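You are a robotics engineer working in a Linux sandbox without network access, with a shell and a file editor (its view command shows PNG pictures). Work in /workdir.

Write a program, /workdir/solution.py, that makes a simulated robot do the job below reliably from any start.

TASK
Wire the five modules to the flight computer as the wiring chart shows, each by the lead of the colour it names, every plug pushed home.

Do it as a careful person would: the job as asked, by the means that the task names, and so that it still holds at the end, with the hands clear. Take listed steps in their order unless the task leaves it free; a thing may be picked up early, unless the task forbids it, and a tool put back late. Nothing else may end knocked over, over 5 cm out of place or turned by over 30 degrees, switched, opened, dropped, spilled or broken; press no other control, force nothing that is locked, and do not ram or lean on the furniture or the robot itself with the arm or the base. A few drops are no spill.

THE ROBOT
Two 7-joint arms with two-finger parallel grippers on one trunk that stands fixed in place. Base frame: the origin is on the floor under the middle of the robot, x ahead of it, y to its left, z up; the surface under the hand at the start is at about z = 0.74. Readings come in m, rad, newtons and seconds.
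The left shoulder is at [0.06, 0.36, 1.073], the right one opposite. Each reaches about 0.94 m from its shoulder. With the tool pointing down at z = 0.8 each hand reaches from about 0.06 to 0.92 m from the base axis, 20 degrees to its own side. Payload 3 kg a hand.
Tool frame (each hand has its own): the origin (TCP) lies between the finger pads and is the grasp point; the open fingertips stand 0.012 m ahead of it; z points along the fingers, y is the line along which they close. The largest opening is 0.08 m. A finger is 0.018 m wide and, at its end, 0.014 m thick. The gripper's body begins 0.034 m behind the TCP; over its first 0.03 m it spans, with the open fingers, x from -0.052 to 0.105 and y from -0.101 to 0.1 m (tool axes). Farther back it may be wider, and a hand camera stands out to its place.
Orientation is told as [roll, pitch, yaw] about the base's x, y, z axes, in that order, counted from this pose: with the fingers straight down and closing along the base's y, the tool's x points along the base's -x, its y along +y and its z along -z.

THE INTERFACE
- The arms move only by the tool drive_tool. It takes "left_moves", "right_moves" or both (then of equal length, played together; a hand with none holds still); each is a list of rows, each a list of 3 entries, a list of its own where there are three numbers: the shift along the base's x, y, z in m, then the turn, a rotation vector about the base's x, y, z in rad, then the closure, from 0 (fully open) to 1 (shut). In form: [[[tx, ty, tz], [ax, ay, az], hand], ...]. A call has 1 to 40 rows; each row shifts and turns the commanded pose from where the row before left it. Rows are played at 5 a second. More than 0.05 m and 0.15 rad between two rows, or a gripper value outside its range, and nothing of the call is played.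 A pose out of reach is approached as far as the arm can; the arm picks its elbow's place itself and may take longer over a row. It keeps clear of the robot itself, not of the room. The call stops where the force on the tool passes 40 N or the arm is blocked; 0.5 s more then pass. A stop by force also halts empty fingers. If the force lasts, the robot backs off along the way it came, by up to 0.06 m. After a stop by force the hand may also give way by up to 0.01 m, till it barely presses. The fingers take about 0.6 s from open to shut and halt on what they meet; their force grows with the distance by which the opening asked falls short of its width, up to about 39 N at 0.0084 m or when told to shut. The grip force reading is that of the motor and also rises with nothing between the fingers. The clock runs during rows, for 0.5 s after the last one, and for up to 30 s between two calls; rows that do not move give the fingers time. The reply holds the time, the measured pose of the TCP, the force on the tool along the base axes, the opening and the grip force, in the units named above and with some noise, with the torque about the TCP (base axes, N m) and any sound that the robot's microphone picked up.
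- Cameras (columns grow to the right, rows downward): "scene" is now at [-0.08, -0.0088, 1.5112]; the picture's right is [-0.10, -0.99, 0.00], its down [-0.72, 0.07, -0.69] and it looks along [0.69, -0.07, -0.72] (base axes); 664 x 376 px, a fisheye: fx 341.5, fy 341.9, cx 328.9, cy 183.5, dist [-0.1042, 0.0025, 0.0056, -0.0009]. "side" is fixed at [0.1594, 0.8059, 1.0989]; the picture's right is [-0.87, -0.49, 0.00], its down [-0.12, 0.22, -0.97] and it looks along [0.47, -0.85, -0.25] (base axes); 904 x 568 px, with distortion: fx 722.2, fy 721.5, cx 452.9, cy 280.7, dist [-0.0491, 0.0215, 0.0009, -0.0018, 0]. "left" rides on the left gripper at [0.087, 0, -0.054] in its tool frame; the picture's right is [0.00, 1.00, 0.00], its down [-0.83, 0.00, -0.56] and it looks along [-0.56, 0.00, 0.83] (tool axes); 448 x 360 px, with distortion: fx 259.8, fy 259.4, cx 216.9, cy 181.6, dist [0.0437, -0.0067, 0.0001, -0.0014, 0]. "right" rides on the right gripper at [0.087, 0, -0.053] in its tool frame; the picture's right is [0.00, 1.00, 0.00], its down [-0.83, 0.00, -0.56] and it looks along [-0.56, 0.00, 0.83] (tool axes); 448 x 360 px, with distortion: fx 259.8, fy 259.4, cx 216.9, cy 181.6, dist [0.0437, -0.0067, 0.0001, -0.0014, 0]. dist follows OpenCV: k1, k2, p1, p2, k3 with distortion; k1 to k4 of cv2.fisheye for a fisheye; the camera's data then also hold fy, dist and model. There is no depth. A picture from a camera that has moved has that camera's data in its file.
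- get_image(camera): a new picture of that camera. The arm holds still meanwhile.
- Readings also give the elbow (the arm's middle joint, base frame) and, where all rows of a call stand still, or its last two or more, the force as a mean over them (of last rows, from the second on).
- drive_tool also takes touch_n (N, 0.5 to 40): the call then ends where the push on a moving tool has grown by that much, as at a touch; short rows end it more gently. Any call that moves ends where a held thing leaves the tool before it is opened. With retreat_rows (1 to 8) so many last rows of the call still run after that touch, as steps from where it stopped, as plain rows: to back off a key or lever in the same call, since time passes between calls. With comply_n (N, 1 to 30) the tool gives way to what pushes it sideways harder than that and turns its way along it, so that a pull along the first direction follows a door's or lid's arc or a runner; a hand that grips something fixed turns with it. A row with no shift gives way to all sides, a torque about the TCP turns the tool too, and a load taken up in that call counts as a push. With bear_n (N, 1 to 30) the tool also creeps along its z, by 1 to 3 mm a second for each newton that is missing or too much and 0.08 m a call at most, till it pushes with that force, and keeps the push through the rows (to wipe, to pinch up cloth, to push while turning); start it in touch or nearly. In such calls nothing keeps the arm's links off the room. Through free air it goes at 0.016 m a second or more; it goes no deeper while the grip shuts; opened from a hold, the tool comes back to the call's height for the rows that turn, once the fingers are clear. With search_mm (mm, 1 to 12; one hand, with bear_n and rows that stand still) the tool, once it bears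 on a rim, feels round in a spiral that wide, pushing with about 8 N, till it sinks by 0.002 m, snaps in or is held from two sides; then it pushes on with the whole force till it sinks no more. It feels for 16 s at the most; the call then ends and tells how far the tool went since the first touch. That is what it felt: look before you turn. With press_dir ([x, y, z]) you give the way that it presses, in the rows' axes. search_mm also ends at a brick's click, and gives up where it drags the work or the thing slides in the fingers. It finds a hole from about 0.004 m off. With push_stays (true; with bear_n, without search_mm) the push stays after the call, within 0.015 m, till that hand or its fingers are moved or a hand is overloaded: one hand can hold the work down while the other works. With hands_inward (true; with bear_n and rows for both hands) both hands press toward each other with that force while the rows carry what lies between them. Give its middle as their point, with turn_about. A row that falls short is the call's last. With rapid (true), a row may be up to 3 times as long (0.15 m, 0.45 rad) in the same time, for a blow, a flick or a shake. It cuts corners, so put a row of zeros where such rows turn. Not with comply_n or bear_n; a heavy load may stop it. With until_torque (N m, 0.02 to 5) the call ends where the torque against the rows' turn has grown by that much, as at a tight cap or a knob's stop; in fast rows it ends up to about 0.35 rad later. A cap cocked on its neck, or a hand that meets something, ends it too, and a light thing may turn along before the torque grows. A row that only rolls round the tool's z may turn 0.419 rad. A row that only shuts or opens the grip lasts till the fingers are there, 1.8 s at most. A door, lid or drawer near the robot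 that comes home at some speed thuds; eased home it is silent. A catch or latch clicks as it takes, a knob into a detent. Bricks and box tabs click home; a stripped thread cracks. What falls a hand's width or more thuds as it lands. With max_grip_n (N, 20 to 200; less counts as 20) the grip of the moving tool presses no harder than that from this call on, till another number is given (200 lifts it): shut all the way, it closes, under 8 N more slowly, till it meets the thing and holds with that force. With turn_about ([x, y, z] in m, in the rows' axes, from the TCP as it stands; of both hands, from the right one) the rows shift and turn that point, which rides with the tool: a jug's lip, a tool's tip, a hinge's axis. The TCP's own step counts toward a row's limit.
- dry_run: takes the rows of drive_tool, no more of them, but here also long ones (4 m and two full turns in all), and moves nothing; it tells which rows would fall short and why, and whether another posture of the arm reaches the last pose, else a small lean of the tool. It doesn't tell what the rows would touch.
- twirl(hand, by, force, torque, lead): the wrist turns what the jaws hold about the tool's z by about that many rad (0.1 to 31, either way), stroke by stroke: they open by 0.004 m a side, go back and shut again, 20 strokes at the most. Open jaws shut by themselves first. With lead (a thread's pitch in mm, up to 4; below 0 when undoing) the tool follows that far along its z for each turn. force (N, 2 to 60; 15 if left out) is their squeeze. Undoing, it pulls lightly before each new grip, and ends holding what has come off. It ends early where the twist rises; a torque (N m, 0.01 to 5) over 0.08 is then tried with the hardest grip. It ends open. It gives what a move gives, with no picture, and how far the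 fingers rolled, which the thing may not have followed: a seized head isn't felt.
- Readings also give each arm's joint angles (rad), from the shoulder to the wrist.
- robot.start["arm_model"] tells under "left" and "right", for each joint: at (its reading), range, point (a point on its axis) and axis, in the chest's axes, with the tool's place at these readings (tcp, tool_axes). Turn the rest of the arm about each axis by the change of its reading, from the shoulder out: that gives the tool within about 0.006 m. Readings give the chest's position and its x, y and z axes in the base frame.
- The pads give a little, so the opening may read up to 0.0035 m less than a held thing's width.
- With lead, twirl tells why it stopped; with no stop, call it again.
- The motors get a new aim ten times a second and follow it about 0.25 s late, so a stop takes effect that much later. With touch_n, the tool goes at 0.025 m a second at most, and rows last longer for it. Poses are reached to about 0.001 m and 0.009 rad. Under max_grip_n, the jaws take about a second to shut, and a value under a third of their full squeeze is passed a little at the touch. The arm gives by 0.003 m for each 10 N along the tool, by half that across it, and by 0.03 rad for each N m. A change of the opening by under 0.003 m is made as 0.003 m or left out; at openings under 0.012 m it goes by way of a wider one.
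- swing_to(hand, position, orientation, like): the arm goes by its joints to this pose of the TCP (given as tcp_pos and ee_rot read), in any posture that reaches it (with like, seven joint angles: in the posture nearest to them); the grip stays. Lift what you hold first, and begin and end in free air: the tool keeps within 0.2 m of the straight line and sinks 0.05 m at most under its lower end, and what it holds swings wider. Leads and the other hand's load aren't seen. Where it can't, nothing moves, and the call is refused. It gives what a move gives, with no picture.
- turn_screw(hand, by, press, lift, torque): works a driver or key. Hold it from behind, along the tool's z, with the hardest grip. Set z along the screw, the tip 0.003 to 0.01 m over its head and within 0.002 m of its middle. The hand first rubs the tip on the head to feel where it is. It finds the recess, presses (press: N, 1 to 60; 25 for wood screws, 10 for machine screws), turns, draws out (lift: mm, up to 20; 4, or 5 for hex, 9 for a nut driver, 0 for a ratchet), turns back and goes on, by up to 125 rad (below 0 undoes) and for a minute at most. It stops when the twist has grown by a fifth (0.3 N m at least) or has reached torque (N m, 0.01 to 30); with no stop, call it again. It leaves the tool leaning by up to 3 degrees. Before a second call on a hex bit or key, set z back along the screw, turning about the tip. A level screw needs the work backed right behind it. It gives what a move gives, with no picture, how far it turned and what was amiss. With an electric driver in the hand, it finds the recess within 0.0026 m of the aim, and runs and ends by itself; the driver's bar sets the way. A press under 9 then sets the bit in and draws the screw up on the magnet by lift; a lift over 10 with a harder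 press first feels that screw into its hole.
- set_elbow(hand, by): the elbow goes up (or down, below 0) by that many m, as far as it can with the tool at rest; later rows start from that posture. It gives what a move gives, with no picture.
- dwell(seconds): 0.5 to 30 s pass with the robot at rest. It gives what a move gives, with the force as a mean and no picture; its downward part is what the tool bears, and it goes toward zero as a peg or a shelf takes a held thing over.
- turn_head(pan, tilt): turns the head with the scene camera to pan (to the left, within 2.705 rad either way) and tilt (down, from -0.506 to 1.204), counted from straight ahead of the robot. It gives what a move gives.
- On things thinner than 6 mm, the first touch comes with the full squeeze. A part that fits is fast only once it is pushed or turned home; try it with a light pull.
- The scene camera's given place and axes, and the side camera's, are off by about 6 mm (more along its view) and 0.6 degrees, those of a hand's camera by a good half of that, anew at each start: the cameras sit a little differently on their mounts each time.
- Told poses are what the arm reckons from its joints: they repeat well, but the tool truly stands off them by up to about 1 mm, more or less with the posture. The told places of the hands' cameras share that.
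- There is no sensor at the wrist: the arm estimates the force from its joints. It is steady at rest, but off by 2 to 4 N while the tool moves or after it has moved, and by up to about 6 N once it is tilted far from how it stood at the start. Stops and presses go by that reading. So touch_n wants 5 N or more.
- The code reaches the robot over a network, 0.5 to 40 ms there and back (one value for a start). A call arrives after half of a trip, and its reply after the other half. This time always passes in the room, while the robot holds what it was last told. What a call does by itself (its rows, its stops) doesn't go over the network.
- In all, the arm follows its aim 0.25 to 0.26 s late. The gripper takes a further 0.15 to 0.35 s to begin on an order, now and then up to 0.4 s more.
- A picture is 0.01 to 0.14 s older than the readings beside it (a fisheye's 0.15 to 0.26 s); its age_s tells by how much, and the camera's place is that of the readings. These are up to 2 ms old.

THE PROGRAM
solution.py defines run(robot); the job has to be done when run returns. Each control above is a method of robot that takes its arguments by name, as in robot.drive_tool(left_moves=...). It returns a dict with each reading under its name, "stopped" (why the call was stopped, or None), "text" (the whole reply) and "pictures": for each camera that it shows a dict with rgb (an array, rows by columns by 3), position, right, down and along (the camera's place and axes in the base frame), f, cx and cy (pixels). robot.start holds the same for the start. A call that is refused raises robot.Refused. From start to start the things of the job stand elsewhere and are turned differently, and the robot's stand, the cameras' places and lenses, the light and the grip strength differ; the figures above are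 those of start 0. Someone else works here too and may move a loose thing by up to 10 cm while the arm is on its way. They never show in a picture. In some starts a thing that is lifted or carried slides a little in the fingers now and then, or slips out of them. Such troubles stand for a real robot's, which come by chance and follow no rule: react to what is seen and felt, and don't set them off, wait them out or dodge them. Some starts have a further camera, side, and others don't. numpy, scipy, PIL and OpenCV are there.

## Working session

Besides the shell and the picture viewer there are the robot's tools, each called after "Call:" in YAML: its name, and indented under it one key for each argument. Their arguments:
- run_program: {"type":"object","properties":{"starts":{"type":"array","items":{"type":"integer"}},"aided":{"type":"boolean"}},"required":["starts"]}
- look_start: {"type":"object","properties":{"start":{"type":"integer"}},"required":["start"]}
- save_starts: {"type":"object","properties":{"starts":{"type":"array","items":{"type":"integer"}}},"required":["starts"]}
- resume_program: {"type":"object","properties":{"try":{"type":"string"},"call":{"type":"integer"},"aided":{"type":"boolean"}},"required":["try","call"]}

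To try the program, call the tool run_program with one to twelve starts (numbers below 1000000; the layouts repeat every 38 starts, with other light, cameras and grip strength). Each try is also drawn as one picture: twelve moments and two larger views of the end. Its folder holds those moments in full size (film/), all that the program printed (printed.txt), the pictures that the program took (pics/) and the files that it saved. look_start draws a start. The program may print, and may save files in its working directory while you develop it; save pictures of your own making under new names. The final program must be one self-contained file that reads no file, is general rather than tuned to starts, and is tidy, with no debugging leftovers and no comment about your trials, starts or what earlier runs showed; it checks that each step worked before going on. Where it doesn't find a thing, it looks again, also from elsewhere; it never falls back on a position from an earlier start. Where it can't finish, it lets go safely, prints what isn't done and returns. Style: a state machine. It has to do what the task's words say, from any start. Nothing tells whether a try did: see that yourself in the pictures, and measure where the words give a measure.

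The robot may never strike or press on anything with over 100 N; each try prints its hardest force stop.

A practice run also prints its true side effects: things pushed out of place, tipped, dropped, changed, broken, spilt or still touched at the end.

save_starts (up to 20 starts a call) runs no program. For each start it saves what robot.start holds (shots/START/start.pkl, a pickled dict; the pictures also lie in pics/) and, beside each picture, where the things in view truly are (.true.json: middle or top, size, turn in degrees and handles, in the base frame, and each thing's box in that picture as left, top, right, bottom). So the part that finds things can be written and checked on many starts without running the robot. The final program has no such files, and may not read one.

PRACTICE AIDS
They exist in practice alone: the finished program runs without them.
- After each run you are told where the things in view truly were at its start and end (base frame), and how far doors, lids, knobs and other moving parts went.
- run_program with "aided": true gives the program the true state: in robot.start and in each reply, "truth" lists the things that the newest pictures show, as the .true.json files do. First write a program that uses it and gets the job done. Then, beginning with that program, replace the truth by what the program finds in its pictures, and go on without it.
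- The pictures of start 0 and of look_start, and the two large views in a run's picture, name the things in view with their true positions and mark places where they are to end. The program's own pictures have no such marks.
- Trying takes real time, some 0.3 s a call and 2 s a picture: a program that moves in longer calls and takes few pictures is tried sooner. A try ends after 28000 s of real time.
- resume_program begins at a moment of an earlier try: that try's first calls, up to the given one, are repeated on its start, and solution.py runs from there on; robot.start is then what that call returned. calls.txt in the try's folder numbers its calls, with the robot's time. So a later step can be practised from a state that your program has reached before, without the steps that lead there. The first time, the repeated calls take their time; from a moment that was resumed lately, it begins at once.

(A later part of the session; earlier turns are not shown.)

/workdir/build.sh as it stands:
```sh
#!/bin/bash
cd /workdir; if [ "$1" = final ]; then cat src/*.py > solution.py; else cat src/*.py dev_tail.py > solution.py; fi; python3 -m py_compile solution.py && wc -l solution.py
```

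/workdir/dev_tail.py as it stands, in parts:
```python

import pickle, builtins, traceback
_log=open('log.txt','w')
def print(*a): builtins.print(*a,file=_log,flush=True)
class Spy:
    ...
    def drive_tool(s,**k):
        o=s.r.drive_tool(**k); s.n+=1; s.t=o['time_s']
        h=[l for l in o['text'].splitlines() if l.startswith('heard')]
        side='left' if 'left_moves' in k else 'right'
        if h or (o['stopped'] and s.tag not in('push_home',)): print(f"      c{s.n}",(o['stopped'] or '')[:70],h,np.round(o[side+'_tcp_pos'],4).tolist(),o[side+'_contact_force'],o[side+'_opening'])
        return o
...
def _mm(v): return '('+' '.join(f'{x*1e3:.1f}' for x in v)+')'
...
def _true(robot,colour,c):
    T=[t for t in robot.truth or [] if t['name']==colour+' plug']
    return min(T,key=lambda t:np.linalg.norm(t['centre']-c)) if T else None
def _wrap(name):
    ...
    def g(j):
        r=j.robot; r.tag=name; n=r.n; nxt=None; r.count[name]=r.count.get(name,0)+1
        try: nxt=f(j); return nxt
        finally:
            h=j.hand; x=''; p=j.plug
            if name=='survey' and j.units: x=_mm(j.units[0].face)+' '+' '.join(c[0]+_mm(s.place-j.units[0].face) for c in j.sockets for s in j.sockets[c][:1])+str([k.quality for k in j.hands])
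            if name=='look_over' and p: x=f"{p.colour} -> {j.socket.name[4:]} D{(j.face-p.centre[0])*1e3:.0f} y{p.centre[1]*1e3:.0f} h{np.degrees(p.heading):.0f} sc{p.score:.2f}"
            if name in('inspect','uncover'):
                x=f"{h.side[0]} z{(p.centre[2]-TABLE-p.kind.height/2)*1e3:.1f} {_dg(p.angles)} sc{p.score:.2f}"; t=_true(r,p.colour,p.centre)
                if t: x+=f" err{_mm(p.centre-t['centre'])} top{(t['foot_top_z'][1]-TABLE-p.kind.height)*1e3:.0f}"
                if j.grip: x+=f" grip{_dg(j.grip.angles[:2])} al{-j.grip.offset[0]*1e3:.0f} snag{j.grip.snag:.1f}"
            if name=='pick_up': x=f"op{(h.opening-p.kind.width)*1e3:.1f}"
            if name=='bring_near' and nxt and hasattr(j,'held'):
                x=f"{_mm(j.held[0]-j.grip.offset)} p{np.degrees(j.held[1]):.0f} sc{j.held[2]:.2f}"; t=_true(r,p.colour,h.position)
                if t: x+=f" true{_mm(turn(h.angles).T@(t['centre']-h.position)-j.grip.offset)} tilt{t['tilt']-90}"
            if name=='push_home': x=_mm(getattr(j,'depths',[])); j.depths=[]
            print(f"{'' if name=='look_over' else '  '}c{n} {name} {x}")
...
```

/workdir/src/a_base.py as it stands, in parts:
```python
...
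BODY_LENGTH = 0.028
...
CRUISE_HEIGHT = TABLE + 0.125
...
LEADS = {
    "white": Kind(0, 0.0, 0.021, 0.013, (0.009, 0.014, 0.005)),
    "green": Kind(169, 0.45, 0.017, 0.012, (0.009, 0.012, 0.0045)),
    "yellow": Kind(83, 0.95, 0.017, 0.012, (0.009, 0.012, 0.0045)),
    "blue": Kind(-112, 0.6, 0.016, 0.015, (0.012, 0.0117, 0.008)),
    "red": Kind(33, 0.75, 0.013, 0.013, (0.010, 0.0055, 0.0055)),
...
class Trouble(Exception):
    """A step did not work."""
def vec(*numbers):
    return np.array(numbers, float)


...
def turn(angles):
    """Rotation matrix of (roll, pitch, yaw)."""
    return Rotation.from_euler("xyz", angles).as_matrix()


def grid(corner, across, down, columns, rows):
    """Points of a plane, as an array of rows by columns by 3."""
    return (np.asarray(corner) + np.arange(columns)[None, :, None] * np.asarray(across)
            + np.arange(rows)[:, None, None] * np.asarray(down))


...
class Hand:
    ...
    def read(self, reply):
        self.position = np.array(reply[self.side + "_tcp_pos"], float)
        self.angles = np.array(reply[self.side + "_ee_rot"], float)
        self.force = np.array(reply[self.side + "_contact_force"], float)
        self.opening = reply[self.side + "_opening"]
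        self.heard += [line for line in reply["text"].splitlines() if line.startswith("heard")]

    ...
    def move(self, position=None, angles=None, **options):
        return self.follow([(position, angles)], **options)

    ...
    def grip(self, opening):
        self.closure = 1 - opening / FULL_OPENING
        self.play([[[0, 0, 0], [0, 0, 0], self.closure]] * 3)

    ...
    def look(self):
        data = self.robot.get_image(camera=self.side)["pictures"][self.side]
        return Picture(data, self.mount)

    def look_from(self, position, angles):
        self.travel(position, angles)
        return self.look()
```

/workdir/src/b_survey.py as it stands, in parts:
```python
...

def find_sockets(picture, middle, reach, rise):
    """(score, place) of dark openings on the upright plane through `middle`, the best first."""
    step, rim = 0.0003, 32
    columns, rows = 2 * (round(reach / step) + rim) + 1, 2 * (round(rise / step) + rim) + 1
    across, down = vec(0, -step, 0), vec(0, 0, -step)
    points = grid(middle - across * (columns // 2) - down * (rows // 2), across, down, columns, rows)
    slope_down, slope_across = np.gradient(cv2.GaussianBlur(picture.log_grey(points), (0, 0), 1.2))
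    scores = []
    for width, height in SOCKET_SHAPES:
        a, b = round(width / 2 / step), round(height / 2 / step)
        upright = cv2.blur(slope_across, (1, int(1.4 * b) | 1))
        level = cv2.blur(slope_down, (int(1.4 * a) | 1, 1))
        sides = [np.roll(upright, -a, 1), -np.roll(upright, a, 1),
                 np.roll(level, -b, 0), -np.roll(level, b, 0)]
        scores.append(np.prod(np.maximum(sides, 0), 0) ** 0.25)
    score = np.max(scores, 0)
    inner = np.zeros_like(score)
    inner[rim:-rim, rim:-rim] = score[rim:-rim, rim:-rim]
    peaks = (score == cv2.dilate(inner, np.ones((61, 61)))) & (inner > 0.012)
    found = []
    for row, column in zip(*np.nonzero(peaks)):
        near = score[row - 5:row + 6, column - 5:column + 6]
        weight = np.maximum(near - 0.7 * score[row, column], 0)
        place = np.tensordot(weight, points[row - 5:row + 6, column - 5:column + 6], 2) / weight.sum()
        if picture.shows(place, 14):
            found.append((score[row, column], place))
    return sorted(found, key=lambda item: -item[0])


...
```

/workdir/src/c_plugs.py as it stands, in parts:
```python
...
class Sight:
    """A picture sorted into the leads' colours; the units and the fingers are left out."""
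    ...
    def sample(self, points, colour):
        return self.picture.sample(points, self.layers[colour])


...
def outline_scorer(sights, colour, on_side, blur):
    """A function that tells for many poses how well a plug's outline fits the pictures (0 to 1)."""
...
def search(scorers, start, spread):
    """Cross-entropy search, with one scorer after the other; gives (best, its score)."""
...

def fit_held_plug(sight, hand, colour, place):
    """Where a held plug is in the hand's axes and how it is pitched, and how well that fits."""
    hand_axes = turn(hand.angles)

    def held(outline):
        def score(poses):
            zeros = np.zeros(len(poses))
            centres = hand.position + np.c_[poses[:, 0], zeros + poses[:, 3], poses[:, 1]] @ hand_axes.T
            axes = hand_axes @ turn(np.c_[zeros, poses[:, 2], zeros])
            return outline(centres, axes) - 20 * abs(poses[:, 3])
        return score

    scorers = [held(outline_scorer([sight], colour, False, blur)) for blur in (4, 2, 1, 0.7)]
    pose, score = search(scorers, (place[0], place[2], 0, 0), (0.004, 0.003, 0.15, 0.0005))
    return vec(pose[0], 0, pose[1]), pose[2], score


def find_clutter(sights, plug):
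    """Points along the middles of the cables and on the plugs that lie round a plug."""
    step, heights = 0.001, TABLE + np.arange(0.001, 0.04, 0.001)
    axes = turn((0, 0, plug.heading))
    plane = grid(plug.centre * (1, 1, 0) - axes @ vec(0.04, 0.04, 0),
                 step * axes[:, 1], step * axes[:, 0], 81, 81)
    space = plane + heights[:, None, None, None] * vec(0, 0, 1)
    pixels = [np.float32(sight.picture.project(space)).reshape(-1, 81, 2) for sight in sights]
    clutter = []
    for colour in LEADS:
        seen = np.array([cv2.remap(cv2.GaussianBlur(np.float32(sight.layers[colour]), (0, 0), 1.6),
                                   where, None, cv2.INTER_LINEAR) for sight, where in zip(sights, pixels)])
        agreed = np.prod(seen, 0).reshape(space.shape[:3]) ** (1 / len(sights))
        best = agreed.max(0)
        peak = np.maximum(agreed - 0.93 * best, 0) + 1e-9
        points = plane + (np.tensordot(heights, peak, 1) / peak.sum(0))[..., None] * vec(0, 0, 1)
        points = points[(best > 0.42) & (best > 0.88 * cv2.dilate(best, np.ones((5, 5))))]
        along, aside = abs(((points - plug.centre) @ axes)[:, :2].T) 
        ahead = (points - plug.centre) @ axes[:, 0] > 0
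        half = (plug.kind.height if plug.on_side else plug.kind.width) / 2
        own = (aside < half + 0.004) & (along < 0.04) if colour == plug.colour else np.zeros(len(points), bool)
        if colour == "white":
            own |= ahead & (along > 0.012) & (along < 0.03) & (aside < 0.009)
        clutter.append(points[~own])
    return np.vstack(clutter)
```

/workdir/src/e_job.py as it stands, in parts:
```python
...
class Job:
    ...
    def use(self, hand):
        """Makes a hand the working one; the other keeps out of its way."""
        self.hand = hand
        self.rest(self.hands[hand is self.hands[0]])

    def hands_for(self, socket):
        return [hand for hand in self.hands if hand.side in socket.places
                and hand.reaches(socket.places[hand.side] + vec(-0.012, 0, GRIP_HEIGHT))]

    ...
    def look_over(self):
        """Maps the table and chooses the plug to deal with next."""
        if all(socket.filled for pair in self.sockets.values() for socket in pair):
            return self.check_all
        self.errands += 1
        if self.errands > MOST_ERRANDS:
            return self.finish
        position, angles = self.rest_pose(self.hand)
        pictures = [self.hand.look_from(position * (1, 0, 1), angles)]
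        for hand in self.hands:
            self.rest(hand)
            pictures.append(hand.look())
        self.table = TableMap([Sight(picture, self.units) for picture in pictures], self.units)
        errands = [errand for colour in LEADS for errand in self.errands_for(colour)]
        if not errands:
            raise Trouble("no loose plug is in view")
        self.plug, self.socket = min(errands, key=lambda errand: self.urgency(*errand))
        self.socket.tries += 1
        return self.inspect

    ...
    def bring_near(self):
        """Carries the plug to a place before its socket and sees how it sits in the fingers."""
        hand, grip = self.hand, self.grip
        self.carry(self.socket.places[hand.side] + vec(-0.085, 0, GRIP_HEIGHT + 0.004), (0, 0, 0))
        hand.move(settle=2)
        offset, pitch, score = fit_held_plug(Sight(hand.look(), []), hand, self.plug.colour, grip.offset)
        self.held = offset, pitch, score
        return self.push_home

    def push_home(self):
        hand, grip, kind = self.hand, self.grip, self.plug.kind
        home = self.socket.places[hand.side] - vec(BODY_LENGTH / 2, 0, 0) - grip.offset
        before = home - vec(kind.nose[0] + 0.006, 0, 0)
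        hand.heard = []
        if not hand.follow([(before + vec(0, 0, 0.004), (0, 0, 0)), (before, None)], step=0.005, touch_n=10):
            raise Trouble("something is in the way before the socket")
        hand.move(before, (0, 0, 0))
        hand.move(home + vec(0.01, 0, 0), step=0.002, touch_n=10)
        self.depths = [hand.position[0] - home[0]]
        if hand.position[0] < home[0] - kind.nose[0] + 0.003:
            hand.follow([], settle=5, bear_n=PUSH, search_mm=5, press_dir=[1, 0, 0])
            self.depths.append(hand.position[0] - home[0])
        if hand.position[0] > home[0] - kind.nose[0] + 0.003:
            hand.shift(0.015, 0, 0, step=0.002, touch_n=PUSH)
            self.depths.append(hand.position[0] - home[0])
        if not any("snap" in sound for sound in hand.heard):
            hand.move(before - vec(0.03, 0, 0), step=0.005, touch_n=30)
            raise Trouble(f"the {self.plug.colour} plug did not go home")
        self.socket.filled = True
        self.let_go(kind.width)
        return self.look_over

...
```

```bash
cd /workdir; cat runs/019_start7/log.txt | cut -c1-200; grep -B3 -A1 "      c" runs/019_start0/log.txt | cut -c1-220
```

```text
  c0 survey (683.2 86.6 773.7) r(-0.0 -390.0 0.4) b(-0.0 -289.8 0.1) y(-0.0 -189.9 0.4) g(1.7 188.9 -0.9) w(1.7 299.3 -1.0)[(28, np.float64(0.08422211384924479)), (28, np.float64(0.160437073949538))]
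c76 look_over yellow -> module D39 y-289 h-90 sc0.85
  c82 inspect r z0.3 (-5 -1 -86) sc0.70 err(-0.8 1.6 0.3) top0
  c88 draw_out 
c92 look_over blue -> module D84 y-209 h-105 sc0.87
  c98 inspect r z0.1 (-6 0 -104) sc0.74 err(-0.3 3.4 0.6) top0 grip(5 0) al-2 snag0.0
  c104 pick_up op-0.7
  c108 bring_near (1.7 0.0 -3.0) p-0 sc0.78 true(1.7 -1.7 -1.0) tilt0
  c111 push_home (-8.7 -7.7)
push_home: the blue plug did not go home
  c116 recover 
  c116 put_down 
c120 look_over white -> module D104 y373 h90 sc0.88
  c126 inspect l z-1.0 (1 0 87) sc0.91 err(0.1 0.1 -0.5) top0 grip(-5 0) al-2 snag0.0
  c132 pick_up op-0.9
  c136 bring_near (-1.0 0.0 -1.4) p-0 sc0.64 true(-0.4 -0.2 0.1) tilt0
  c139 push_home (-8.7 -2.6 -1.9)
push_home: the white plug did not go home
  c145 recover 
  c145 put_down 
c149 look_over yellow -> module D108 y-310 h-90 sc0.83
  c155 inspect r z0.4 (-6 -1 -88) sc0.69 err(-0.7 1.2 0.4) top0 grip(0 0) al-2 snag0.0
  c161 pick_up op-1.0
  c165 bring_near (3.7 0.0 -3.0) p3 sc0.66 true(0.9 -1.4 0.0) tilt-1
      c173 stopped in row 8 (right hand): the force on the tool changed by as muc ['heard: snap'] [0.6683, -0.1038, 0.7855] [-2.2, -1.6, 0.3] 0.016
  c169 push_home (-5.2 0.6)
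c175 look_over blue -> computer D129 y251 h90 sc0.85
  c181 inspect l z-0.7 (0 0 98) sc0.74 err(0.3 -1.3 -0.2) top0 grip(5 0) al-2 snag0.0
  c187 pick_up op-0.7
  c191 bring_near (2.7 0.0 -2.9) p1 sc0.71 true(2.3 -0.2 -0.8) tilt0
      c199 stopped in row 5 (left hand): it sank and bears again, or is held from ['heard: snap'] [0.6696, 0.0841, 0.7864] [-1.1, -0.7, -0.6] 0.0153
  c195 push_home (-11.9 0.2 0.3)
c202 look_over white -> computer D145 y-65 h-75 sc0.92
  c208 inspect l z-0.8 (0 0 -81) sc0.95 err(0.4 0.7 -1.3) top1 grip(0 0) al-2 snag0.0
  c214 pick_up op-0.9
  c218 bring_near (0.6 0.0 -1.0) p3 sc0.79 true(-0.6 -0.2 -0.0) tilt-1
      c226 stopped in row 5 (left hand): it sank and bears again, or is held from ['heard: snap'] [0.6693, 0.1292, 0.7863] [-1.1, 0.7, -1.0] 0.0201
  c222 push_home (-9.3 0.2 0.3)
c229 look_over white -> module D145 y479 h60 sc0.92
  c235 inspect l z-1.1 (-0 1 57) sc0.92 err(0.6 0.7 -0.6) top0 grip(0 0) al-2 snag0.0
  c241 pick_up op-0.9
  c245 bring_near (-1.2 0.0 -1.2) p0 sc0.76 true(-0.7 0.5 0.1) tilt-1
      c252 stopped in row 5 (left hand): it sank and bears again, or is held from ['heard: snap'] [0.6702, 0.3852, 0.7861] [-0.7, 0.3, -0.7] 0.0201
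  c248 push_home (-8.6 0.8 1.1)
c255 look_over yellow -> computer D147 y182 h60 sc0.86
  c261 inspect l z-0.0 (2 -1 61) sc0.74 err(-0.4 0.2 -1.0) top2 grip(0 0) al-2 snag2.0
  c267 pick_up op-1.0
  c271 bring_near (5.0 0.0 -2.9) p3 sc0.61 true(0.5 0.2 1.1) tilt-3
      c278 stopped in row 5 (left hand): it sank and bears again, or is held from ['heard: snap'] [0.669, 0.1732, 0.7859] [-5.7, 0.3, 2.9] 0.016
  c274 push_home (-9.7 0.3 0.6)
c281 look_over blue -> module D168 y-160 h-75 sc0.88
  c287 inspect r z-0.3 (-1 -1 -79) sc0.74 err(-1.6 2.5 0.2) top0 grip(0 0) al-2 snag0.0
  c293 pick_up op-0.7
  c297 bring_near (3.1 0.0 -3.1) p0 sc0.74 true(2.5 -0.8 -0.2) tilt0
      c304 stopped in row 5 (right hand): it sank and bears again, or is held fro ['heard: snap'] [0.6687, -0.2037, 0.7868] [0.1, 2.0, -1.0] 0.015
  c300 push_home (-10.5 1.0 1.1)
c307 look_over red -> computer D202 y238 h75 sc0.83
  c313 inspect l z-0.6 (-0 0 81) sc0.74 err(-0.1 0.3 -0.1) top0 grip(0 0) al-2 snag0.0
  c319 pick_up op-0.8
  c323 bring_near (2.3 0.0 -2.2) p3 sc0.59 true(-0.1 0.2 -0.7) tilt0
      c331 stopped in row 5 (left hand): it sank and bears again, or is held from ['heard: snap'] [0.6693, -0.0035, 0.7864] [0.0, 0.7, -1.2] 0.0122
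  c327 push_home (-10.5 -0.8 -0.7)
c334 look_over red -> module D201 y-326 h-90 sc0.80
  c340 inspect r z-0.4 (-2 0 -91) sc0.67 err(-1.1 0.5 0.1) top0 grip(0 0) al-2 snag0.0
  c346 pick_up op-0.8
  c350 bring_near (-2.0 0.0 -2.3) p-15 sc0.65 true(-0.3 -0.8 0.3) tilt0
      c357  ['heard: snap'] [0.6699, -0.3038, 0.7856] [-25.5, -2.4, 8.1] 0.0122
  c353 push_home (-4.6 2.2)
c359 look_over green -> module D202 y350 h75 sc0.81
  c365 inspect l z-0.5 (0 -1 82) sc0.78 err(0.2 0.5 -0.5) top0 grip(0 0) al-2 snag0.0
  c371 pick_up op-1.0
  c375 bring_near (3.1 0.0 -1.6) p2 sc0.64 true(-0.2 -0.3 0.5) tilt0
      c382 stopped in row 5 (left hand): it sank and bears again, or is held from ['heard: snap'] [0.6701, 0.2748, 0.7862] [-3.5, -0.1, 2.9] 0.016
  c378 push_home (-9.2 0.7 0.9)
c385 look_over green -> computer D231 y-110 h-105 sc0.89
  c391 inspect r z0.1 (-1 -2 -101) sc0.72 err(-0.7 0.6 0.1) top0 grip(0 0) al-2 snag0.0
  c397 pick_up op-1.0
  c401 bring_near (3.9 0.0 -2.6) p1 sc0.75 true(1.9 -0.8 0.5) tilt0
      c409 stopped in row 5 (right hand): it sank and bears again, or is held fro ['heard: snap'] [0.668, 0.0418, 0.7861] [-3.1, 0.3, 1.9] 0.016
  c405 push_home (-7.1 0.4 0.5)
c412 look_over green -> computer D233 y-109 h-101 sc0.72
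  c412 check_all 
All five modules are wired.
  c0 survey (734.9 35.9 774.1) r(0.0 -390.3 0.3) b(-0.0 -289.9 -0.3) y(0.0 -190.2 0.3) g(-0.4 188.9 -0.1) w(-0.4 299.1 -0.1)[(29, np.float64(0.08512903161531638)), (33, np.float64(0.11825305841449563))]
c78 look_over white -> module D30 y380 h75 sc0.97
  c84 inspect l z-0.1 (-0 -0 80) sc0.97 err(0.9 -0.1 0.4) top0
      c92 stopped in row 15 (left hand): the force on the tool changed by as muc [] [0.7096, 0.3724, 0.7676] [-1.8, -1.2, -0.1] 0.0
  c90 draw_out 
--
  c100 inspect l z-0.4 (1 -0 91) sc0.91 err(0.5 -0.4 0.1) top0 grip(-10 0) al-2 snag0.0
  c106 pick_up op-0.6
  c110 bring_near (1.7 0.0 -1.8) p0 sc0.67 true(0.5 0.4 -1.3) tilt0
      c117 stopped in row 5 (left hand): it sank and bears again, or is held from ['heard: snap'] [0.7193, 0.3351, 0.7882] [-3.4, -1.4, -1.8] 0.02
  c113 push_home (-8.3 0.3 0.7)
--
  c126 inspect r z0.1 (-3 -1 -91) sc0.70 err(0.7 2.1 0.6) top0 grip(5 0) al-2 snag0.0
  c132 pick_up op-0.8
  c136 bring_near (3.4 0.0 -2.5) p1 sc0.72 true(1.7 0.2 -0.4) tilt0
      c144 stopped in row 7 (right hand): the force on the tool changed by as muc ['heard: snap'] [0.7198, -0.2549, 0.7869] [-4.9, -0.5, 0.6] 0.0152
  c139 push_home (-10.8 -2.5 0.4)
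--
  c152 inspect r z0.0 (-0 -2 -93) sc0.96 err(0.2 0.6 0.5) top0 grip(0 0) al-2 snag0.1
  c158 pick_up op-1.0
  c162 bring_near (9.6 0.0 -1.7) p10 sc0.73 true(1.0 -0.4 0.4) tilt-1
      c170 stopped in row 5 (right hand): the force on the tool passed its limit  ['heard: snap'] [0.7187, 0.0797, 0.7861] [-3.7, -2.1, -0.7] 0.02
  c166 push_home (-9.5 -0.6 -0.5)
--
  c179 inspect r z0.4 (-3 -2 -84) sc0.72 err(0.4 1.0 0.4) top0 grip(0 0) al-2 snag0.0
  c185 pick_up op-1.0
  c189 bring_near (3.5 0.0 -1.6) p2 sc0.65 true(0.1 -0.4 -0.5) tilt1
      c196 stopped in row 8 (right hand): the force on the tool changed by as muc ['heard: snap'] [0.7193, -0.1548, 0.7855] [-2.4, -0.6, -1.7] 0.016
  c192 push_home (-4.8 -0.1)
--
  c204 inspect l z2.2 (18 3 135) sc0.70 err(1.6 -1.9 -0.3) top6 grip(0 0) al-2 snag0.0
  c210 pick_up op-0.8
  c214 bring_near (5.4 0.0 -6.3) p1 sc0.68 true(2.2 0.3 -2.6) tilt-2
      c221 stopped in row 5 (left hand): it sank and bears again, or is held from ['heard: snap'] [0.7192, 0.0348, 0.7894] [-2.5, 0.7, -2.6] 0.0148
  c217 push_home (-13.1 0.2 0.6)
--
  c230 inspect r z-0.1 (-1 2 -90) sc0.72 err(0.6 0.4 0.4) top0 grip(0 0) al-2 snag0.0
  c236 pick_up op-1.0
  c240 bring_near (2.3 0.0 -0.3) p5 sc0.60 true(0.6 0.7 -0.5) tilt0
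      c247 stopped in row 5 (right hand): it sank and bears again, or is held fro ['heard: snap'] [0.7185, -0.3546, 0.787] [-4.8, 0.4, 1.3] 0.012
  c243 push_home (-10.8 -0.9 -0.7)
--
  c256 inspect l z0.1 (5 -0 84) sc0.70 err(0.1 -0.7 0.1) top0 grip(0 0) al-2 snag0.0
  c262 pick_up op-1.0
  c266 bring_near (5.4 0.0 -3.2) p1 sc0.64 true(0.3 0.3 -0.4) tilt0
      c273 stopped in row 5 (left hand): it sank and bears again, or is held from ['heard: snap'] [0.7193, 0.1233, 0.7868] [-2.6, -0.6, -2.0] 0.016
  c269 push_home (-6.9 0.2 0.3)
--
  c282 inspect r z0.5 (-3 2 100) sc0.73 err(0.4 -0.1 1.0) top0 grip(0 0) al-2 snag0.0
  c288 pick_up op-1.0
  c292 bring_near (0.7 0.0 -0.9) p5 sc0.62 true(-1.5 -0.2 0.1) tilt0
      c300 stopped in row 8 (right hand): the force on the tool changed by as muc ['heard: snap'] [0.7207, -0.0526, 0.786] [-5.1, -0.8, 1.7] 0.012
  c296 push_home (-5.5 1.1)
--
  c308 inspect l z-0.0 (1 -2 87) sc0.71 err(-0.1 -0.5 -0.0) top0 grip(0 0) al-2 snag0.0
  c314 pick_up op-1.0
  c318 bring_near (5.0 0.0 -2.5) p1 sc0.58 true(0.6 0.4 0.1) tilt0
      c325 stopped in row 5 (left hand): it sank and bears again, or is held from ['heard: snap'] [0.7195, 0.2252, 0.7865] [-2.5, 0.4, -3.0] 0.016
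  c321 push_home (-6.0 0.5 0.7)
--
  c334 inspect r z0.0 (-1 0 -102) sc0.76 err(0.6 0.2 0.0) top0 grip(0 0) al-2 snag0.0
  c340 pick_up op-1.0
  c344 bring_near (4.9 0.0 -3.3) p-4 sc0.80 true(0.8 0.2 -0.9) tilt4
      c352 stopped in row 5 (right hand): it sank and bears again, or is held fro ['heard: snap'] [0.7191, -0.0088, 0.7862] [-1.6, -0.7, -0.3] 0.016
  c348 push_home (-8.2 -0.4 -0.3)
```

View /workdir/runs/019_start7/film.png

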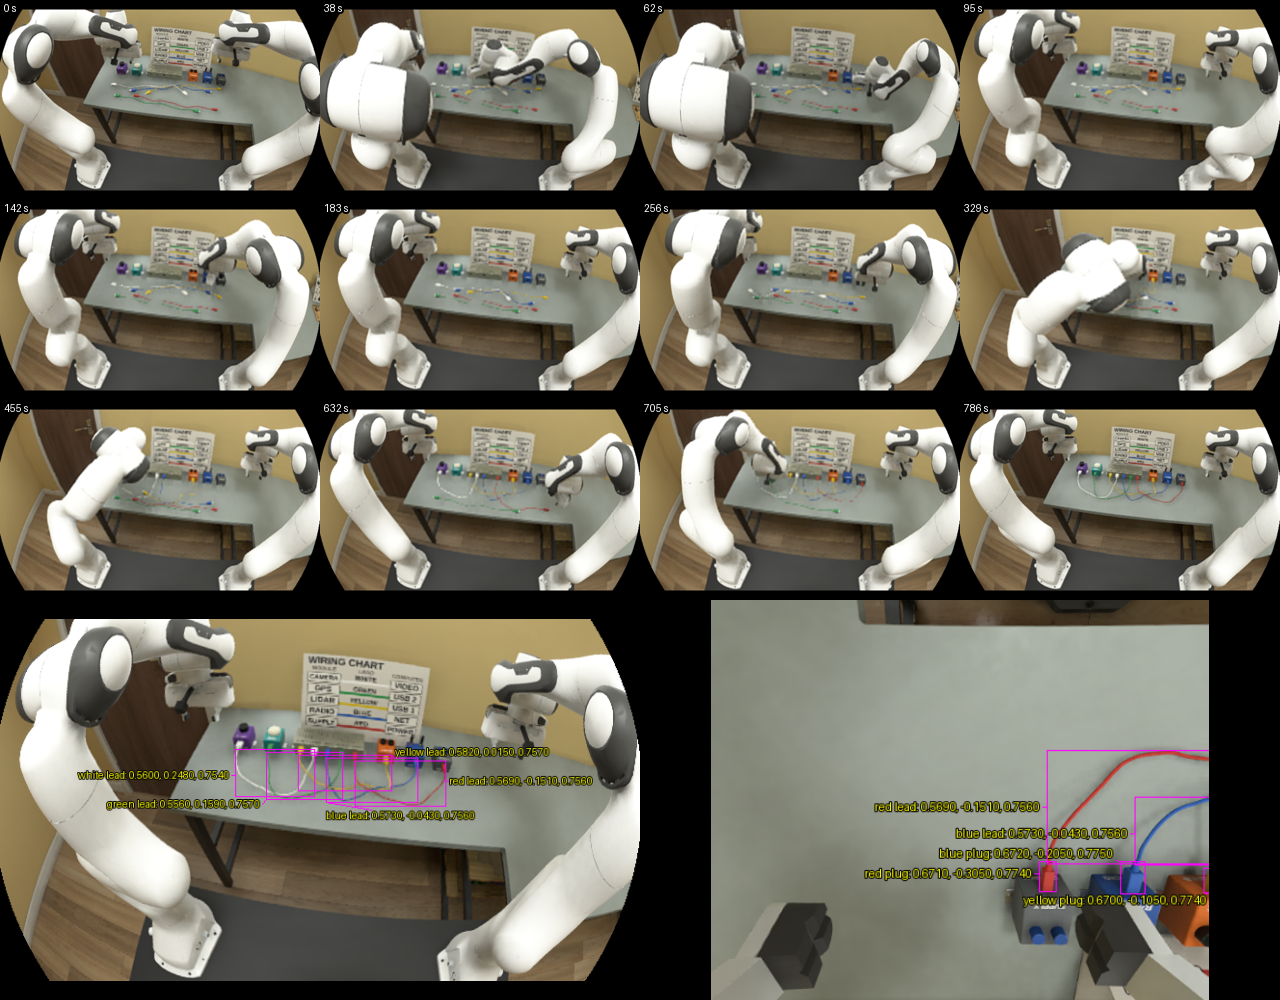

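```bash
cd /workdir
python3 - <<'E'
s=open('src/c_plugs.py').read()
i=s.index('def fit_held_plug'); j=s.index('def find_clutter')
s=s[:i]+'''def colour_at(sight, centre, axes):
    """The lead's colour that shows most on the top of a plug's body, or None."""
    points = grid(centre + axes @ vec(-0.012, -0.004, 0.006), 0.002 * axes[:, 1], 0.002 * axes[:, 0], 5, 8)
    shares = {colour: sight.sample(points, colour).mean() for colour in LEADS}
    colour = max(shares, key=lambda name: shares[name] * (1 if LEADS[name].chroma else 0.5))
    return colour if shares[colour] > 0.25 else None


def fit_seated_plug(sight, colour, socket):
    """How far a plug's body stands off its socket, and how well it is seen there."""
    def seated(outline):
        def score(shifts):
            centres = socket - vec(BODY_LENGTH / 2, 0, 0) + shifts
            return outline(centres, np.tile(np.eye(3), (len(shifts), 1, 1))) - 20 * abs(shifts[:, 1:]).sum(1)
        return score

    scorers = [seated(outline_scorer([sight], colour, False, blur)) for blur in (2, 0.8)]
    shift, score = search(scorers, (-0.002, 0, 0), (0.003, 0.001, 0.0005))
    return -shift[0], score


'''+s[j:]
open('src/c_plugs.py','w').write(s)

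s=open('src/b_survey.py').read()
s=s.replace('''def find_sockets(picture, middle, reach, rise):''','''def find_sockets(picture, middle, reach, rise):''')
open('src/b_survey.py','w').write(s)

s=open('src/e_job.py').read()
s=s.replace('''        hand.move(settle=2)
        offset, pitch, score = fit_held_plug(Sight(hand.look(), []), hand, self.plug.colour, grip.offset)
        self.held = offset, pitch, score
        return self.push_home
''','''        axes = turn(hand.angles)
        seen = colour_at(Sight(hand.look(), []), hand.position + axes @ grip.offset, axes)
        if (seen or "white") != self.plug.colour:
            raise Trouble(f"the plug in the fingers is not {self.plug.colour}")
        return self.push_home
''')
s=s.replace('''- vec(BODY_LENGTH / 2, 0, 0) - grip.offset
''','''+ vec(-BODY_LENGTH / 2, 0, 0.001) - grip.offset
''')
s=s.replace('''        return self.finish

    def finish''','''        self.gaps = []
        for colour, socket in sorted(((colour, socket) for colour, pair in self.sockets.items() for socket in pair),
                                     key=lambda item: item[1].place[1]):
            hand = max(self.hands_for(socket), key=lambda hand: hand.sign * socket.place[1])
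            self.use(hand)
            place = socket.places[hand.side]
            picture = hand.look_from(vec(place[0] - 0.03, place[1] + 0.05 * hand.sign, CRUISE_HEIGHT + 0.01),
                                     (0, 0, hand.sign * np.pi / 2))
            self.gaps.append((colour, *fit_seated_plug(Sight(picture, []), colour, place)))
        return self.finish

    def finish''')
open('src/e_job.py','w').write(s)

s=open('dev_tail.py').read()
s=s.replace('import pickle, builtins, traceback','import pickle, builtins, traceback, time\n_t0=time.time()')
s=s.replace("if h or (o['stopped'] and s.tag not in('push_home',)): print(f\"      c{s.n}\",(o['stopped'] or '')[:70]","if h or o['stopped'] or 'bear_n' in k: print(f\"      c{s.n}\",(o['stopped'] or '').split('): ')[-1][:44]")
i=s.index("            if name=='bring_near'"); j=s.index("            if name=='push_home'")
s=s[:i]+'''            if name=='bring_near':
                t=_true(r,p.colour,h.position)
                if t: x+=f" true{_mm(turn(h.angles).T@(t['centre']-h.position)-j.grip.offset)} tilt{t['tilt']-90}"
            if name=='check_all': x=' '.join(f'{c[0]}{g*1e3:.1f}/{s:.2f}' for c,g,s in j.gaps)
'''+s[j:]
s=s.replace('sc{p.score:.2f}"\n            if name in','sc{p.score:.2f} [{r.t:.0f}s {time.time()-_t0:.0f}]"\n            if name in')
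open('dev_tail.py','w').write(s)
E
./build.sh
```

```text
1167 solution.py
```

Call:
run_program:
  starts: [2,3,11,13,15,16,20,26]
  aided: true

```text
start 2: the program ran to its end; ended at 868 s after 479 calls; force stops 0; side effects: none; picture: runs/020_start2/film.png
truly, at the start (base frame, m): white lead middle [0.62, 0.145, 0.743]; white plug middle [0.643, 0.384, 0.746], turned -6.0 degrees; white plug middle [0.632, -0.092, 0.746], turned -167.0 degrees; green lead middle [0.453, 0.124, 0.743]; green plug middle [0.455, 0.364, 0.746], turned -1.0 degrees; green plug middle [0.45, -0.117, 0.746], turned 179.0 degrees; yellow lead middle [0.599, 0.07, 0.745]; yellow plug middle [0.536, 0.296, 0.746], turned 2.0 degrees; yellow plug middle [0.644, -0.157, 0.746], turned 173.0 degrees; blue lead middle [0.569, -0.083, 0.743]; blue plug middle [0.604, 0.154, 0.747], turned -1.0 degrees; blue plug middle [0.551, -0.323, 0.747], turned 180.0 degrees; red lead middle [0.621, 0.018, 0.744]; red plug middle [0.65, 0.255, 0.746], turned -2.0 degrees; red plug middle [0.571, -0.215, 0.746], turned 167.0 degrees; wiring chart middle [0.851, 0.04, 0.885], turned -90.0 degrees
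truly, at the end (base frame, m): white lead middle [0.56, 0.257, 0.755]; white plug middle [0.67, 0.385, 0.774], turned -89.0 degrees; white plug middle [0.67, 0.129, 0.774], turned -90.0 degrees; green lead middle [0.556, 0.16, 0.757]; green plug middle [0.67, 0.275, 0.774], turned -90.0 degrees; green plug middle [0.67, 0.041, 0.775], turned -90.0 degrees; yellow lead middle [0.563, 0.035, 0.755]; yellow plug middle [0.67, 0.173, 0.774], turned -90.0 degrees; yellow plug middle [0.67, -0.105, 0.774], turned -90.0 degrees; blue lead middle [0.568, -0.069, 0.753]; blue plug middle [0.672, 0.085, 0.774], turned -90.0 degrees; blue plug middle [0.673, -0.205, 0.774], turned -90.0 degrees; red lead middle [0.61, -0.149, 0.757]; red plug middle [0.671, -0.003, 0.774], turned -90.0 degrees; red plug middle [0.67, -0.305, 0.775], turned -90.0 degrees
filled 10 t 868 {'look_over': 18, 'draw_out': 4, 'uncover': 2, 'pick_up': 13, 'put_down': 3, 'push_home': 11, 'recover': 1}

start 3: the program ran to its end; ended at 692 s after 383 calls; force stops 0; side effects: none; picture: runs/020_start3/film.png
truly, at the start (base frame, m): white lead middle [0.675, 0.147, 0.743]; white plug middle [0.655, 0.387, 0.746], turned 4.0 degrees; white plug middle [0.705, -0.092, 0.746], turned -172.0 degrees; green lead middle [0.505, 0.082, 0.743]; green plug middle [0.493, 0.322, 0.746], turned 3.0 degrees; green plug middle [0.516, -0.158, 0.746], turned -177.0 degrees; yellow lead middle [0.612, -0.016, 0.743]; yellow plug middle [0.64, 0.222, 0.746], turned -1.0 degrees; yellow plug middle [0.567, -0.252, 0.746], turned 168.0 degrees; blue lead middle [0.663, -0.121, 0.744]; blue plug middle [0.684, 0.117, 0.747], turned -14.0 degrees; blue plug middle [0.66, -0.362, 0.747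], turned 173.0 degrees; red lead middle [0.631, -0.216, 0.743]; red plug middle [0.721, 0.005, 0.747], turned -31.0 degrees; red plug middle [0.572, -0.449, 0.746], turned 165.0 degrees; wiring chart middle [0.905, -0.09, 0.885], turned -89.0 degrees
truly, at the end (base frame, m): white lead middle [0.615, 0.139, 0.755]; white plug middle [0.72, 0.285, 0.775], turned -89.0 degrees; white plug middle [0.72, 0.029, 0.774], turned -88.0 degrees; green lead middle [0.606, 0.056, 0.758]; green plug middle [0.72, 0.175, 0.775], turned -91.0 degrees; green plug middle [0.72, -0.059, 0.774], turned -90.0 degrees; yellow lead middle [0.613, -0.066, 0.756]; yellow plug middle [0.72, 0.073, 0.775], turned -90.0 degrees; yellow plug middle [0.72, -0.205, 0.775], turned -90.0 degrees; blue lead middle [0.642, -0.124, 0.763]; blue plug middle [0.722, -0.015, 0.774], turned -91.0 degrees; blue plug middle [0.723, -0.304, 0.774], turned -90.0 degrees; red lead middle [0.622, -0.248, 0.755]; red plug middle [0.721, -0.103, 0.774], turned -90.0 degrees; red plug middle [0.721, -0.405, 0.774], turned -90.0 degrees
filled 10 t 692 {'look_over': 13, 'draw_out': 1, 'pick_up': 11, 'recover': 1, 'push_home': 10}

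start 11: the program ran to its end; ended at 748 s after 411 calls; force stops 1, the hardest at 49 N; side effects: none; picture: runs/020_start11/film.png
truly, at the start (base frame, m): white lead middle [0.726, 0.262, 0.743]; white plug middle [0.764, 0.495, 0.746], turned -13.0 degrees; white plug middle [0.765, 0.036, 0.746], turned -156.0 degrees; green lead middle [0.56, 0.027, 0.743]; green plug middle [0.589, 0.266, 0.746], turned -7.0 degrees; green plug middle [0.531, -0.212, 0.746], turned 173.0 degrees; yellow lead middle [0.62, -0.074, 0.744]; yellow plug middle [0.672, 0.142, 0.746], turned -45.0 degrees; yellow plug middle [0.636, -0.309, 0.746], turned 172.0 degrees; blue lead middle [0.655, 0.036, 0.744]; blue plug middle [0.675, 0.273, 0.747], turned -20.0 degrees; blue plug middle [0.664, -0.204, 0.747], turned 177.0 degrees; red lead middle [0.589, 0.014, 0.745]; red plug middle [0.613, 0.245, 0.747], turned -28.0 degrees; red plug middle [0.573, -0.222, 0.746], turned 165.0 degrees
truly, at the end (base frame, m): white lead middle [0.661, 0.262, 0.754]; white plug middle [0.77, 0.385, 0.774], turned -90.0 degrees; white plug middle [0.77, 0.129, 0.774], turned -90.0 degrees; green lead middle [0.656, 0.158, 0.758]; green plug middle [0.77, 0.275, 0.774], turned -90.0 degrees; green plug middle [0.77, 0.041, 0.775], turned -89.0 degrees; yellow lead middle [0.687, 0.015, 0.761]; yellow plug middle [0.77, 0.173, 0.774], turned -88.0 degrees; yellow plug middle [0.77, -0.105, 0.774], turned -89.0 degrees; blue lead middle [0.69, -0.071, 0.755]; blue plug middle [0.772, 0.085, 0.774], turned -90.0 degrees; blue plug middle [0.772, -0.205, 0.774], turned -90.0 degrees; red lead middle [0.672, -0.144, 0.753]; red plug middle [0.771, -0.003, 0.774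], turned -90.0 degrees; red plug middle [0.771, -0.305, 0.774], turned -90.0 degrees
truly, parts that move: door lever turns from 0 (shut) to 40 (open) degrees: -0 at the start, -0 to -0 on the way, -0 at the end
filled 10 t 748 {'look_over': 14, 'draw_out': 1, 'pick_up': 12, 'push_home': 11, 'recover': 1, 'put_down': 2, 'uncover': 1}

start 13: the program ran to its end; ended at 1175 s after 664 calls; force stops 0; side effects: none; picture: runs/020_start13/film.png
truly, at the start (base frame, m): white lead middle [0.576, 0.119, 0.743]; white plug middle [0.583, 0.36, 0.746], turned -1.0 degrees; white plug middle [0.553, -0.12, 0.746], turned 169.0 degrees; green lead middle [0.396, -0.089, 0.743]; green plug middle [0.405, 0.151, 0.746], turned -2.0 degrees; green plug middle [0.387, -0.33, 0.746], turned 178.0 degrees; yellow lead middle [0.516, -0.038, 0.747]; yellow plug middle [0.53, 0.202, 0.748], turned -74.0 degrees; yellow plug middle [0.473, -0.274, 0.748], turned 34.0 degrees; blue lead middle [0.575, -0.198, 0.743]; blue plug middle [0.585, 0.044, 0.747], turned -1.0 degrees; blue plug middle [0.565, -0.44, 0.747], turned 178.0 degrees; red lead middle [0.468, -0.149, 0.743]; red plug middle [0.418, 0.086, 0.746], turned 12.0 degrees; red plug middle [0.518, -0.384, 0.746], turned -170.0 degrees; wiring chart middle [0.799, -0.067, 0.885], turned -89.0 degrees
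truly, at the end (base frame, m): white lead middle [0.516, 0.135, 0.755]; white plug middle [0.62, 0.285, 0.774], turned -90.0 degrees; white plug middle [0.62, 0.029, 0.774], turned -89.0 degrees; green lead middle [0.509, 0.044, 0.758]; green plug middle [0.62, 0.175, 0.774], turned -90.0 degrees; green plug middle [0.62, -0.059, 0.774], turned -89.0 degrees; yellow lead middle [0.483, -0.057, 0.749]; yellow plug middle [0.452, 0.173, 0.746], turned -5.0 degrees; yellow plug middle [0.62, -0.204, 0.774], turned -91.0 degrees; blue lead middle [0.52, -0.131, 0.751]; blue plug middle [0.436, 0.082, 0.751], turned 17.0 degrees; blue plug middle [0.622, -0.305, 0.774], turned -90.0 degrees; red lead middle [0.519, -0.249, 0.756]; red plug middle [0.621, -0.103, 0.774], turned -90.0 degrees; red plug middle [0.621, -0.405, 0.774], turned -90.0 degrees
filled 8 t 1175 {'look_over': 31, 'pick_up': 22, 'push_home': 10, 'recover': 14, 'put_down': 2, 'tip_over': 8}

start 15: the program ran to its end; ended at 1125 s after 587 calls; force stops 1, the hardest at 40 N; side effects: none; picture: runs/020_start15/film.png
truly, at the start (base frame, m): white lead middle [0.731, 0.08, 0.744]; white plug middle [0.787, 0.315, 0.746], turned -14.0 degrees; white plug middle [0.66, -0.148, 0.747], turned 156.0 degrees; green lead middle [0.535, -0.028, 0.743]; green plug middle [0.533, 0.213, 0.746], turned 1.0 degrees; green plug middle [0.538, -0.268, 0.746], turned -179.0 degrees; yellow lead middle [0.626, -0.088, 0.743]; yellow plug middle [0.596, 0.15, 0.746], turned 7.0 degrees; yellow plug middle [0.657, -0.327, 0.746], turned -173.0 degrees; blue lead middle [0.676, -0.092, 0.744]; blue plug middle [0.637, 0.147, 0.747], turned 6.0 degrees; blue plug middle [0.741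, -0.325, 0.747], turned -160.0 degrees; red lead middle [0.693, -0.174, 0.743]; red plug middle [0.698, 0.066, 0.746], turned -2.0 degrees; red plug middle [0.685, -0.414, 0.746], turned -179.0 degrees
truly, at the end (base frame, m): white lead middle [0.659, 0.105, 0.755]; white plug middle [0.77, 0.235, 0.774], turned -90.0 degrees; white plug middle [0.77, -0.021, 0.774], turned -90.0 degrees; green lead middle [0.656, 0.006, 0.757]; green plug middle [0.77, 0.125, 0.775], turned -90.0 degrees; green plug middle [0.77, -0.109, 0.774], turned -90.0 degrees; yellow lead middle [0.652, -0.117, 0.751]; yellow plug middle [0.77, 0.023, 0.774], turned -89.0 degrees; yellow plug middle [0.73, -0.281, 0.746], turned -82.0 degrees; blue lead middle [0.669, -0.205, 0.754]; blue plug middle [0.773, -0.065, 0.774], turned -90.0 degrees; blue plug middle [0.773, -0.355, 0.774], turned -90.0 degrees; red lead middle [0.674, -0.317, 0.755]; red plug middle [0.769, -0.154, 0.774], turned -87.0 degrees; red plug middle [0.771, -0.454, 0.774], turned -92.0 degrees
filled 10 t 1125 {'look_over': 23, 'draw_out': 1, 'pick_up': 17, 'push_home': 13, 'uncover': 5, 'put_down': 6, 'tip_over': 4, 'recover': 7}

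start 16: the program ran to its end; ended at 1245 s after 647 calls; force stops 2, the hardest at 40 N; side effects: none; picture: runs/020_start16/film.png
truly, at the start (base frame, m): white lead middle [0.626, 0.012, 0.743]; white plug middle [0.607, 0.252, 0.746], turned 6.0 degrees; white plug middle [0.643, -0.228, 0.75], turned -174.0 degrees; green lead middle [0.554, -0.024, 0.743]; green plug middle [0.525, 0.213, 0.746], turned 4.0 degrees; green plug middle [0.579, -0.261, 0.746], turned -175.0 degrees; yellow lead middle [0.553, -0.109, 0.744]; yellow plug middle [0.616, 0.117, 0.75], turned -32.0 degrees; yellow plug middle [0.551, -0.348, 0.746], turned 179.0 degrees; blue lead middle [0.649, -0.123, 0.743]; blue plug middle [0.655, 0.119, 0.747], turned -2.0 degrees; blue plug middle [0.642, -0.366, 0.747], turned 178.0 degrees; red lead middle [0.466, -0.075, 0.743]; red plug middle [0.479, 0.165, 0.746], turned -3.0 degrees; red plug middle [0.453, -0.316, 0.746], turned 177.0 degrees; wiring chart middle [0.851, -0.06, 0.885], turned -90.0 degrees
truly, at the end (base frame, m): white lead middle [0.569, 0.165, 0.754]; white plug middle [0.67, 0.285, 0.774], turned -89.0 degrees; white plug middle [0.67, 0.029, 0.774], turned -90.0 degrees; green lead middle [0.549, 0.053, 0.748]; green plug middle [0.661, 0.152, 0.746], turned -98.0 degrees; green plug middle [0.67, -0.059, 0.774], turned -90.0 degrees; yellow lead middle [0.551, -0.093, 0.75]; yellow plug middle [0.67, 0.073, 0.775], turned -90.0 degrees; yellow plug middle [0.543, -0.326, 0.746], turned -172.0 degrees; blue lead middle [0.625, -0.043, 0.75]; blue plug middle [0.537, 0.04, 0.75], turned -13.0 degrees; blue plug middle [0.621, -0.237, 0.747], turned 159.0 degrees; red lead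 middle [0.451, -0.075, 0.743]; red plug middle [0.465, 0.163, 0.746], turned -13.0 degrees; red plug middle [0.453, -0.316, 0.746], turned 177.0 degrees
filled 4 t 1245 {'look_over': 31, 'draw_out': 7, 'pick_up': 23, 'recover': 23, 'push_home': 10, 'put_down': 5}

start 20: the program ran to its end; ended at 1195 s after 669 calls; force stops 1, the hardest at 40 N; side effects: none; picture: runs/020_start20/film.png
truly, at the start (base frame, m): white lead middle [0.547, 0.258, 0.743]; white plug middle [0.536, 0.496, 0.746], turned 7.0 degrees; white plug middle [0.593, 0.026, 0.746], turned -167.0 degrees; green lead middle [0.438, 0.183, 0.743]; green plug middle [0.473, 0.42, 0.746], turned -8.0 degrees; green plug middle [0.404, -0.053, 0.746], turned 178.0 degrees; yellow lead middle [0.541, 0.027, 0.743]; yellow plug middle [0.489, 0.254, 0.746], turned 0.0 degrees; yellow plug middle [0.586, -0.199, 0.746], turned 168.0 degrees; blue lead middle [0.564, 0.035, 0.745]; blue plug middle [0.623, 0.268, 0.747], turned -9.0 degrees; blue plug middle [0.514, -0.199, 0.747], turned 176.0 degrees; red lead middle [0.426, -0.071, 0.744]; red plug middle [0.406, 0.166, 0.746], turned 0.0 degrees; red plug middle [0.436, -0.311, 0.746], turned -176.0 degrees; wiring chart middle [0.803, 0.022, 0.885], turned -89.0 degrees
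truly, at the end (base frame, m): white lead middle [0.515, 0.262, 0.753]; white plug middle [0.62, 0.386, 0.774], turned -91.0 degrees; white plug middle [0.62, 0.129, 0.775], turned -90.0 degrees; green lead middle [0.496, 0.079, 0.755]; green plug middle [0.593, 0.217, 0.746], turned -59.0 degrees; green plug middle [0.62, 0.041, 0.774], turned -89.0 degrees; yellow lead middle [0.483, 0.037, 0.744]; yellow plug middle [0.409, 0.263, 0.746], turned 20.0 degrees; yellow plug middle [0.5, -0.198, 0.746], turned 172.0 degrees; blue lead middle [0.517, -0.025, 0.749]; blue plug middle [0.534, 0.185, 0.748], turned -41.0 degrees; blue plug middle [0.623, -0.205, 0.774], turned -90.0 degrees; red lead middle [0.462, -0.185, 0.749]; red plug middle [0.451, 0.03, 0.746], turned -12.0 degrees; red plug middle [0.621, -0.305, 0.774], turned -90.0 degrees
filled 7 t 1195 {'look_over': 31, 'draw_out': 5, 'pick_up': 25, 'push_home': 9, 'recover': 16, 'put_down': 5, 'uncover': 3}

start 26: the program ran to its end; ended at 1050 s after 536 calls; force stops 0; side effects: none; picture: runs/020_start26/film.png
truly, at the start (base frame, m): white lead middle [0.642, 0.143, 0.744]; white plug middle [0.624, 0.383, 0.746], turned 5.0 degrees; white plug middle [0.668, -0.096, 0.747], turned -172.0 degrees; green lead middle [0.444, 0.099, 0.743]; green plug middle [0.443, 0.34, 0.746], turned 1.0 degrees; green plug middle [0.434, -0.142, 0.748], turned 175.0 degrees; yellow lead middle [0.522, 0.059, 0.743]; yellow plug middle [0.485, 0.297, 0.746], turned 9.0 degrees; yellow plug middle [0.559, -0.178, 0.746], turned -171.0 degrees; blue lead middle [0.656, -0.107, 0.743]; blue plug middle [0.657, 0.132, 0.747], turned 6.0 degrees; blue plug middle [0.655, -0.348, 0.747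], turned 179.0 degrees; red lead middle [0.46, -0.043, 0.743]; red plug middle [0.49, 0.196, 0.746], turned -7.0 degrees; red plug middle [0.43, -0.282, 0.746], turned 173.0 degrees; wiring chart middle [0.851, 0.041, 0.885], turned -91.0 degrees
truly, at the end (base frame, m): white lead middle [0.559, 0.259, 0.754]; white plug middle [0.67, 0.385, 0.774], turned -90.0 degrees; white plug middle [0.67, 0.129, 0.774], turned -90.0 degrees; green lead middle [0.555, 0.16, 0.757]; green plug middle [0.67, 0.275, 0.774], turned -90.0 degrees; green plug middle [0.67, 0.041, 0.774], turned -91.0 degrees; yellow lead middle [0.563, 0.033, 0.755]; yellow plug middle [0.67, 0.173, 0.775], turned -90.0 degrees; yellow plug middle [0.67, -0.104, 0.774], turned -90.0 degrees; blue lead middle [0.621, -0.068, 0.753]; blue plug middle [0.672, 0.085, 0.775], turned -90.0 degrees; blue plug middle [0.672, -0.205, 0.774], turned -89.0 degrees; red lead middle [0.569, -0.15, 0.756]; red plug middle [0.671, -0.003, 0.774], turned -90.0 degrees; red plug middle [0.671, -0.305, 0.774], turned -90.0 degrees
filled 10 t 1050 {'look_over': 20, 'draw_out': 5, 'pick_up': 14, 'push_home': 13, 'recover': 3, 'put_down': 4, 'uncover': 1}
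```

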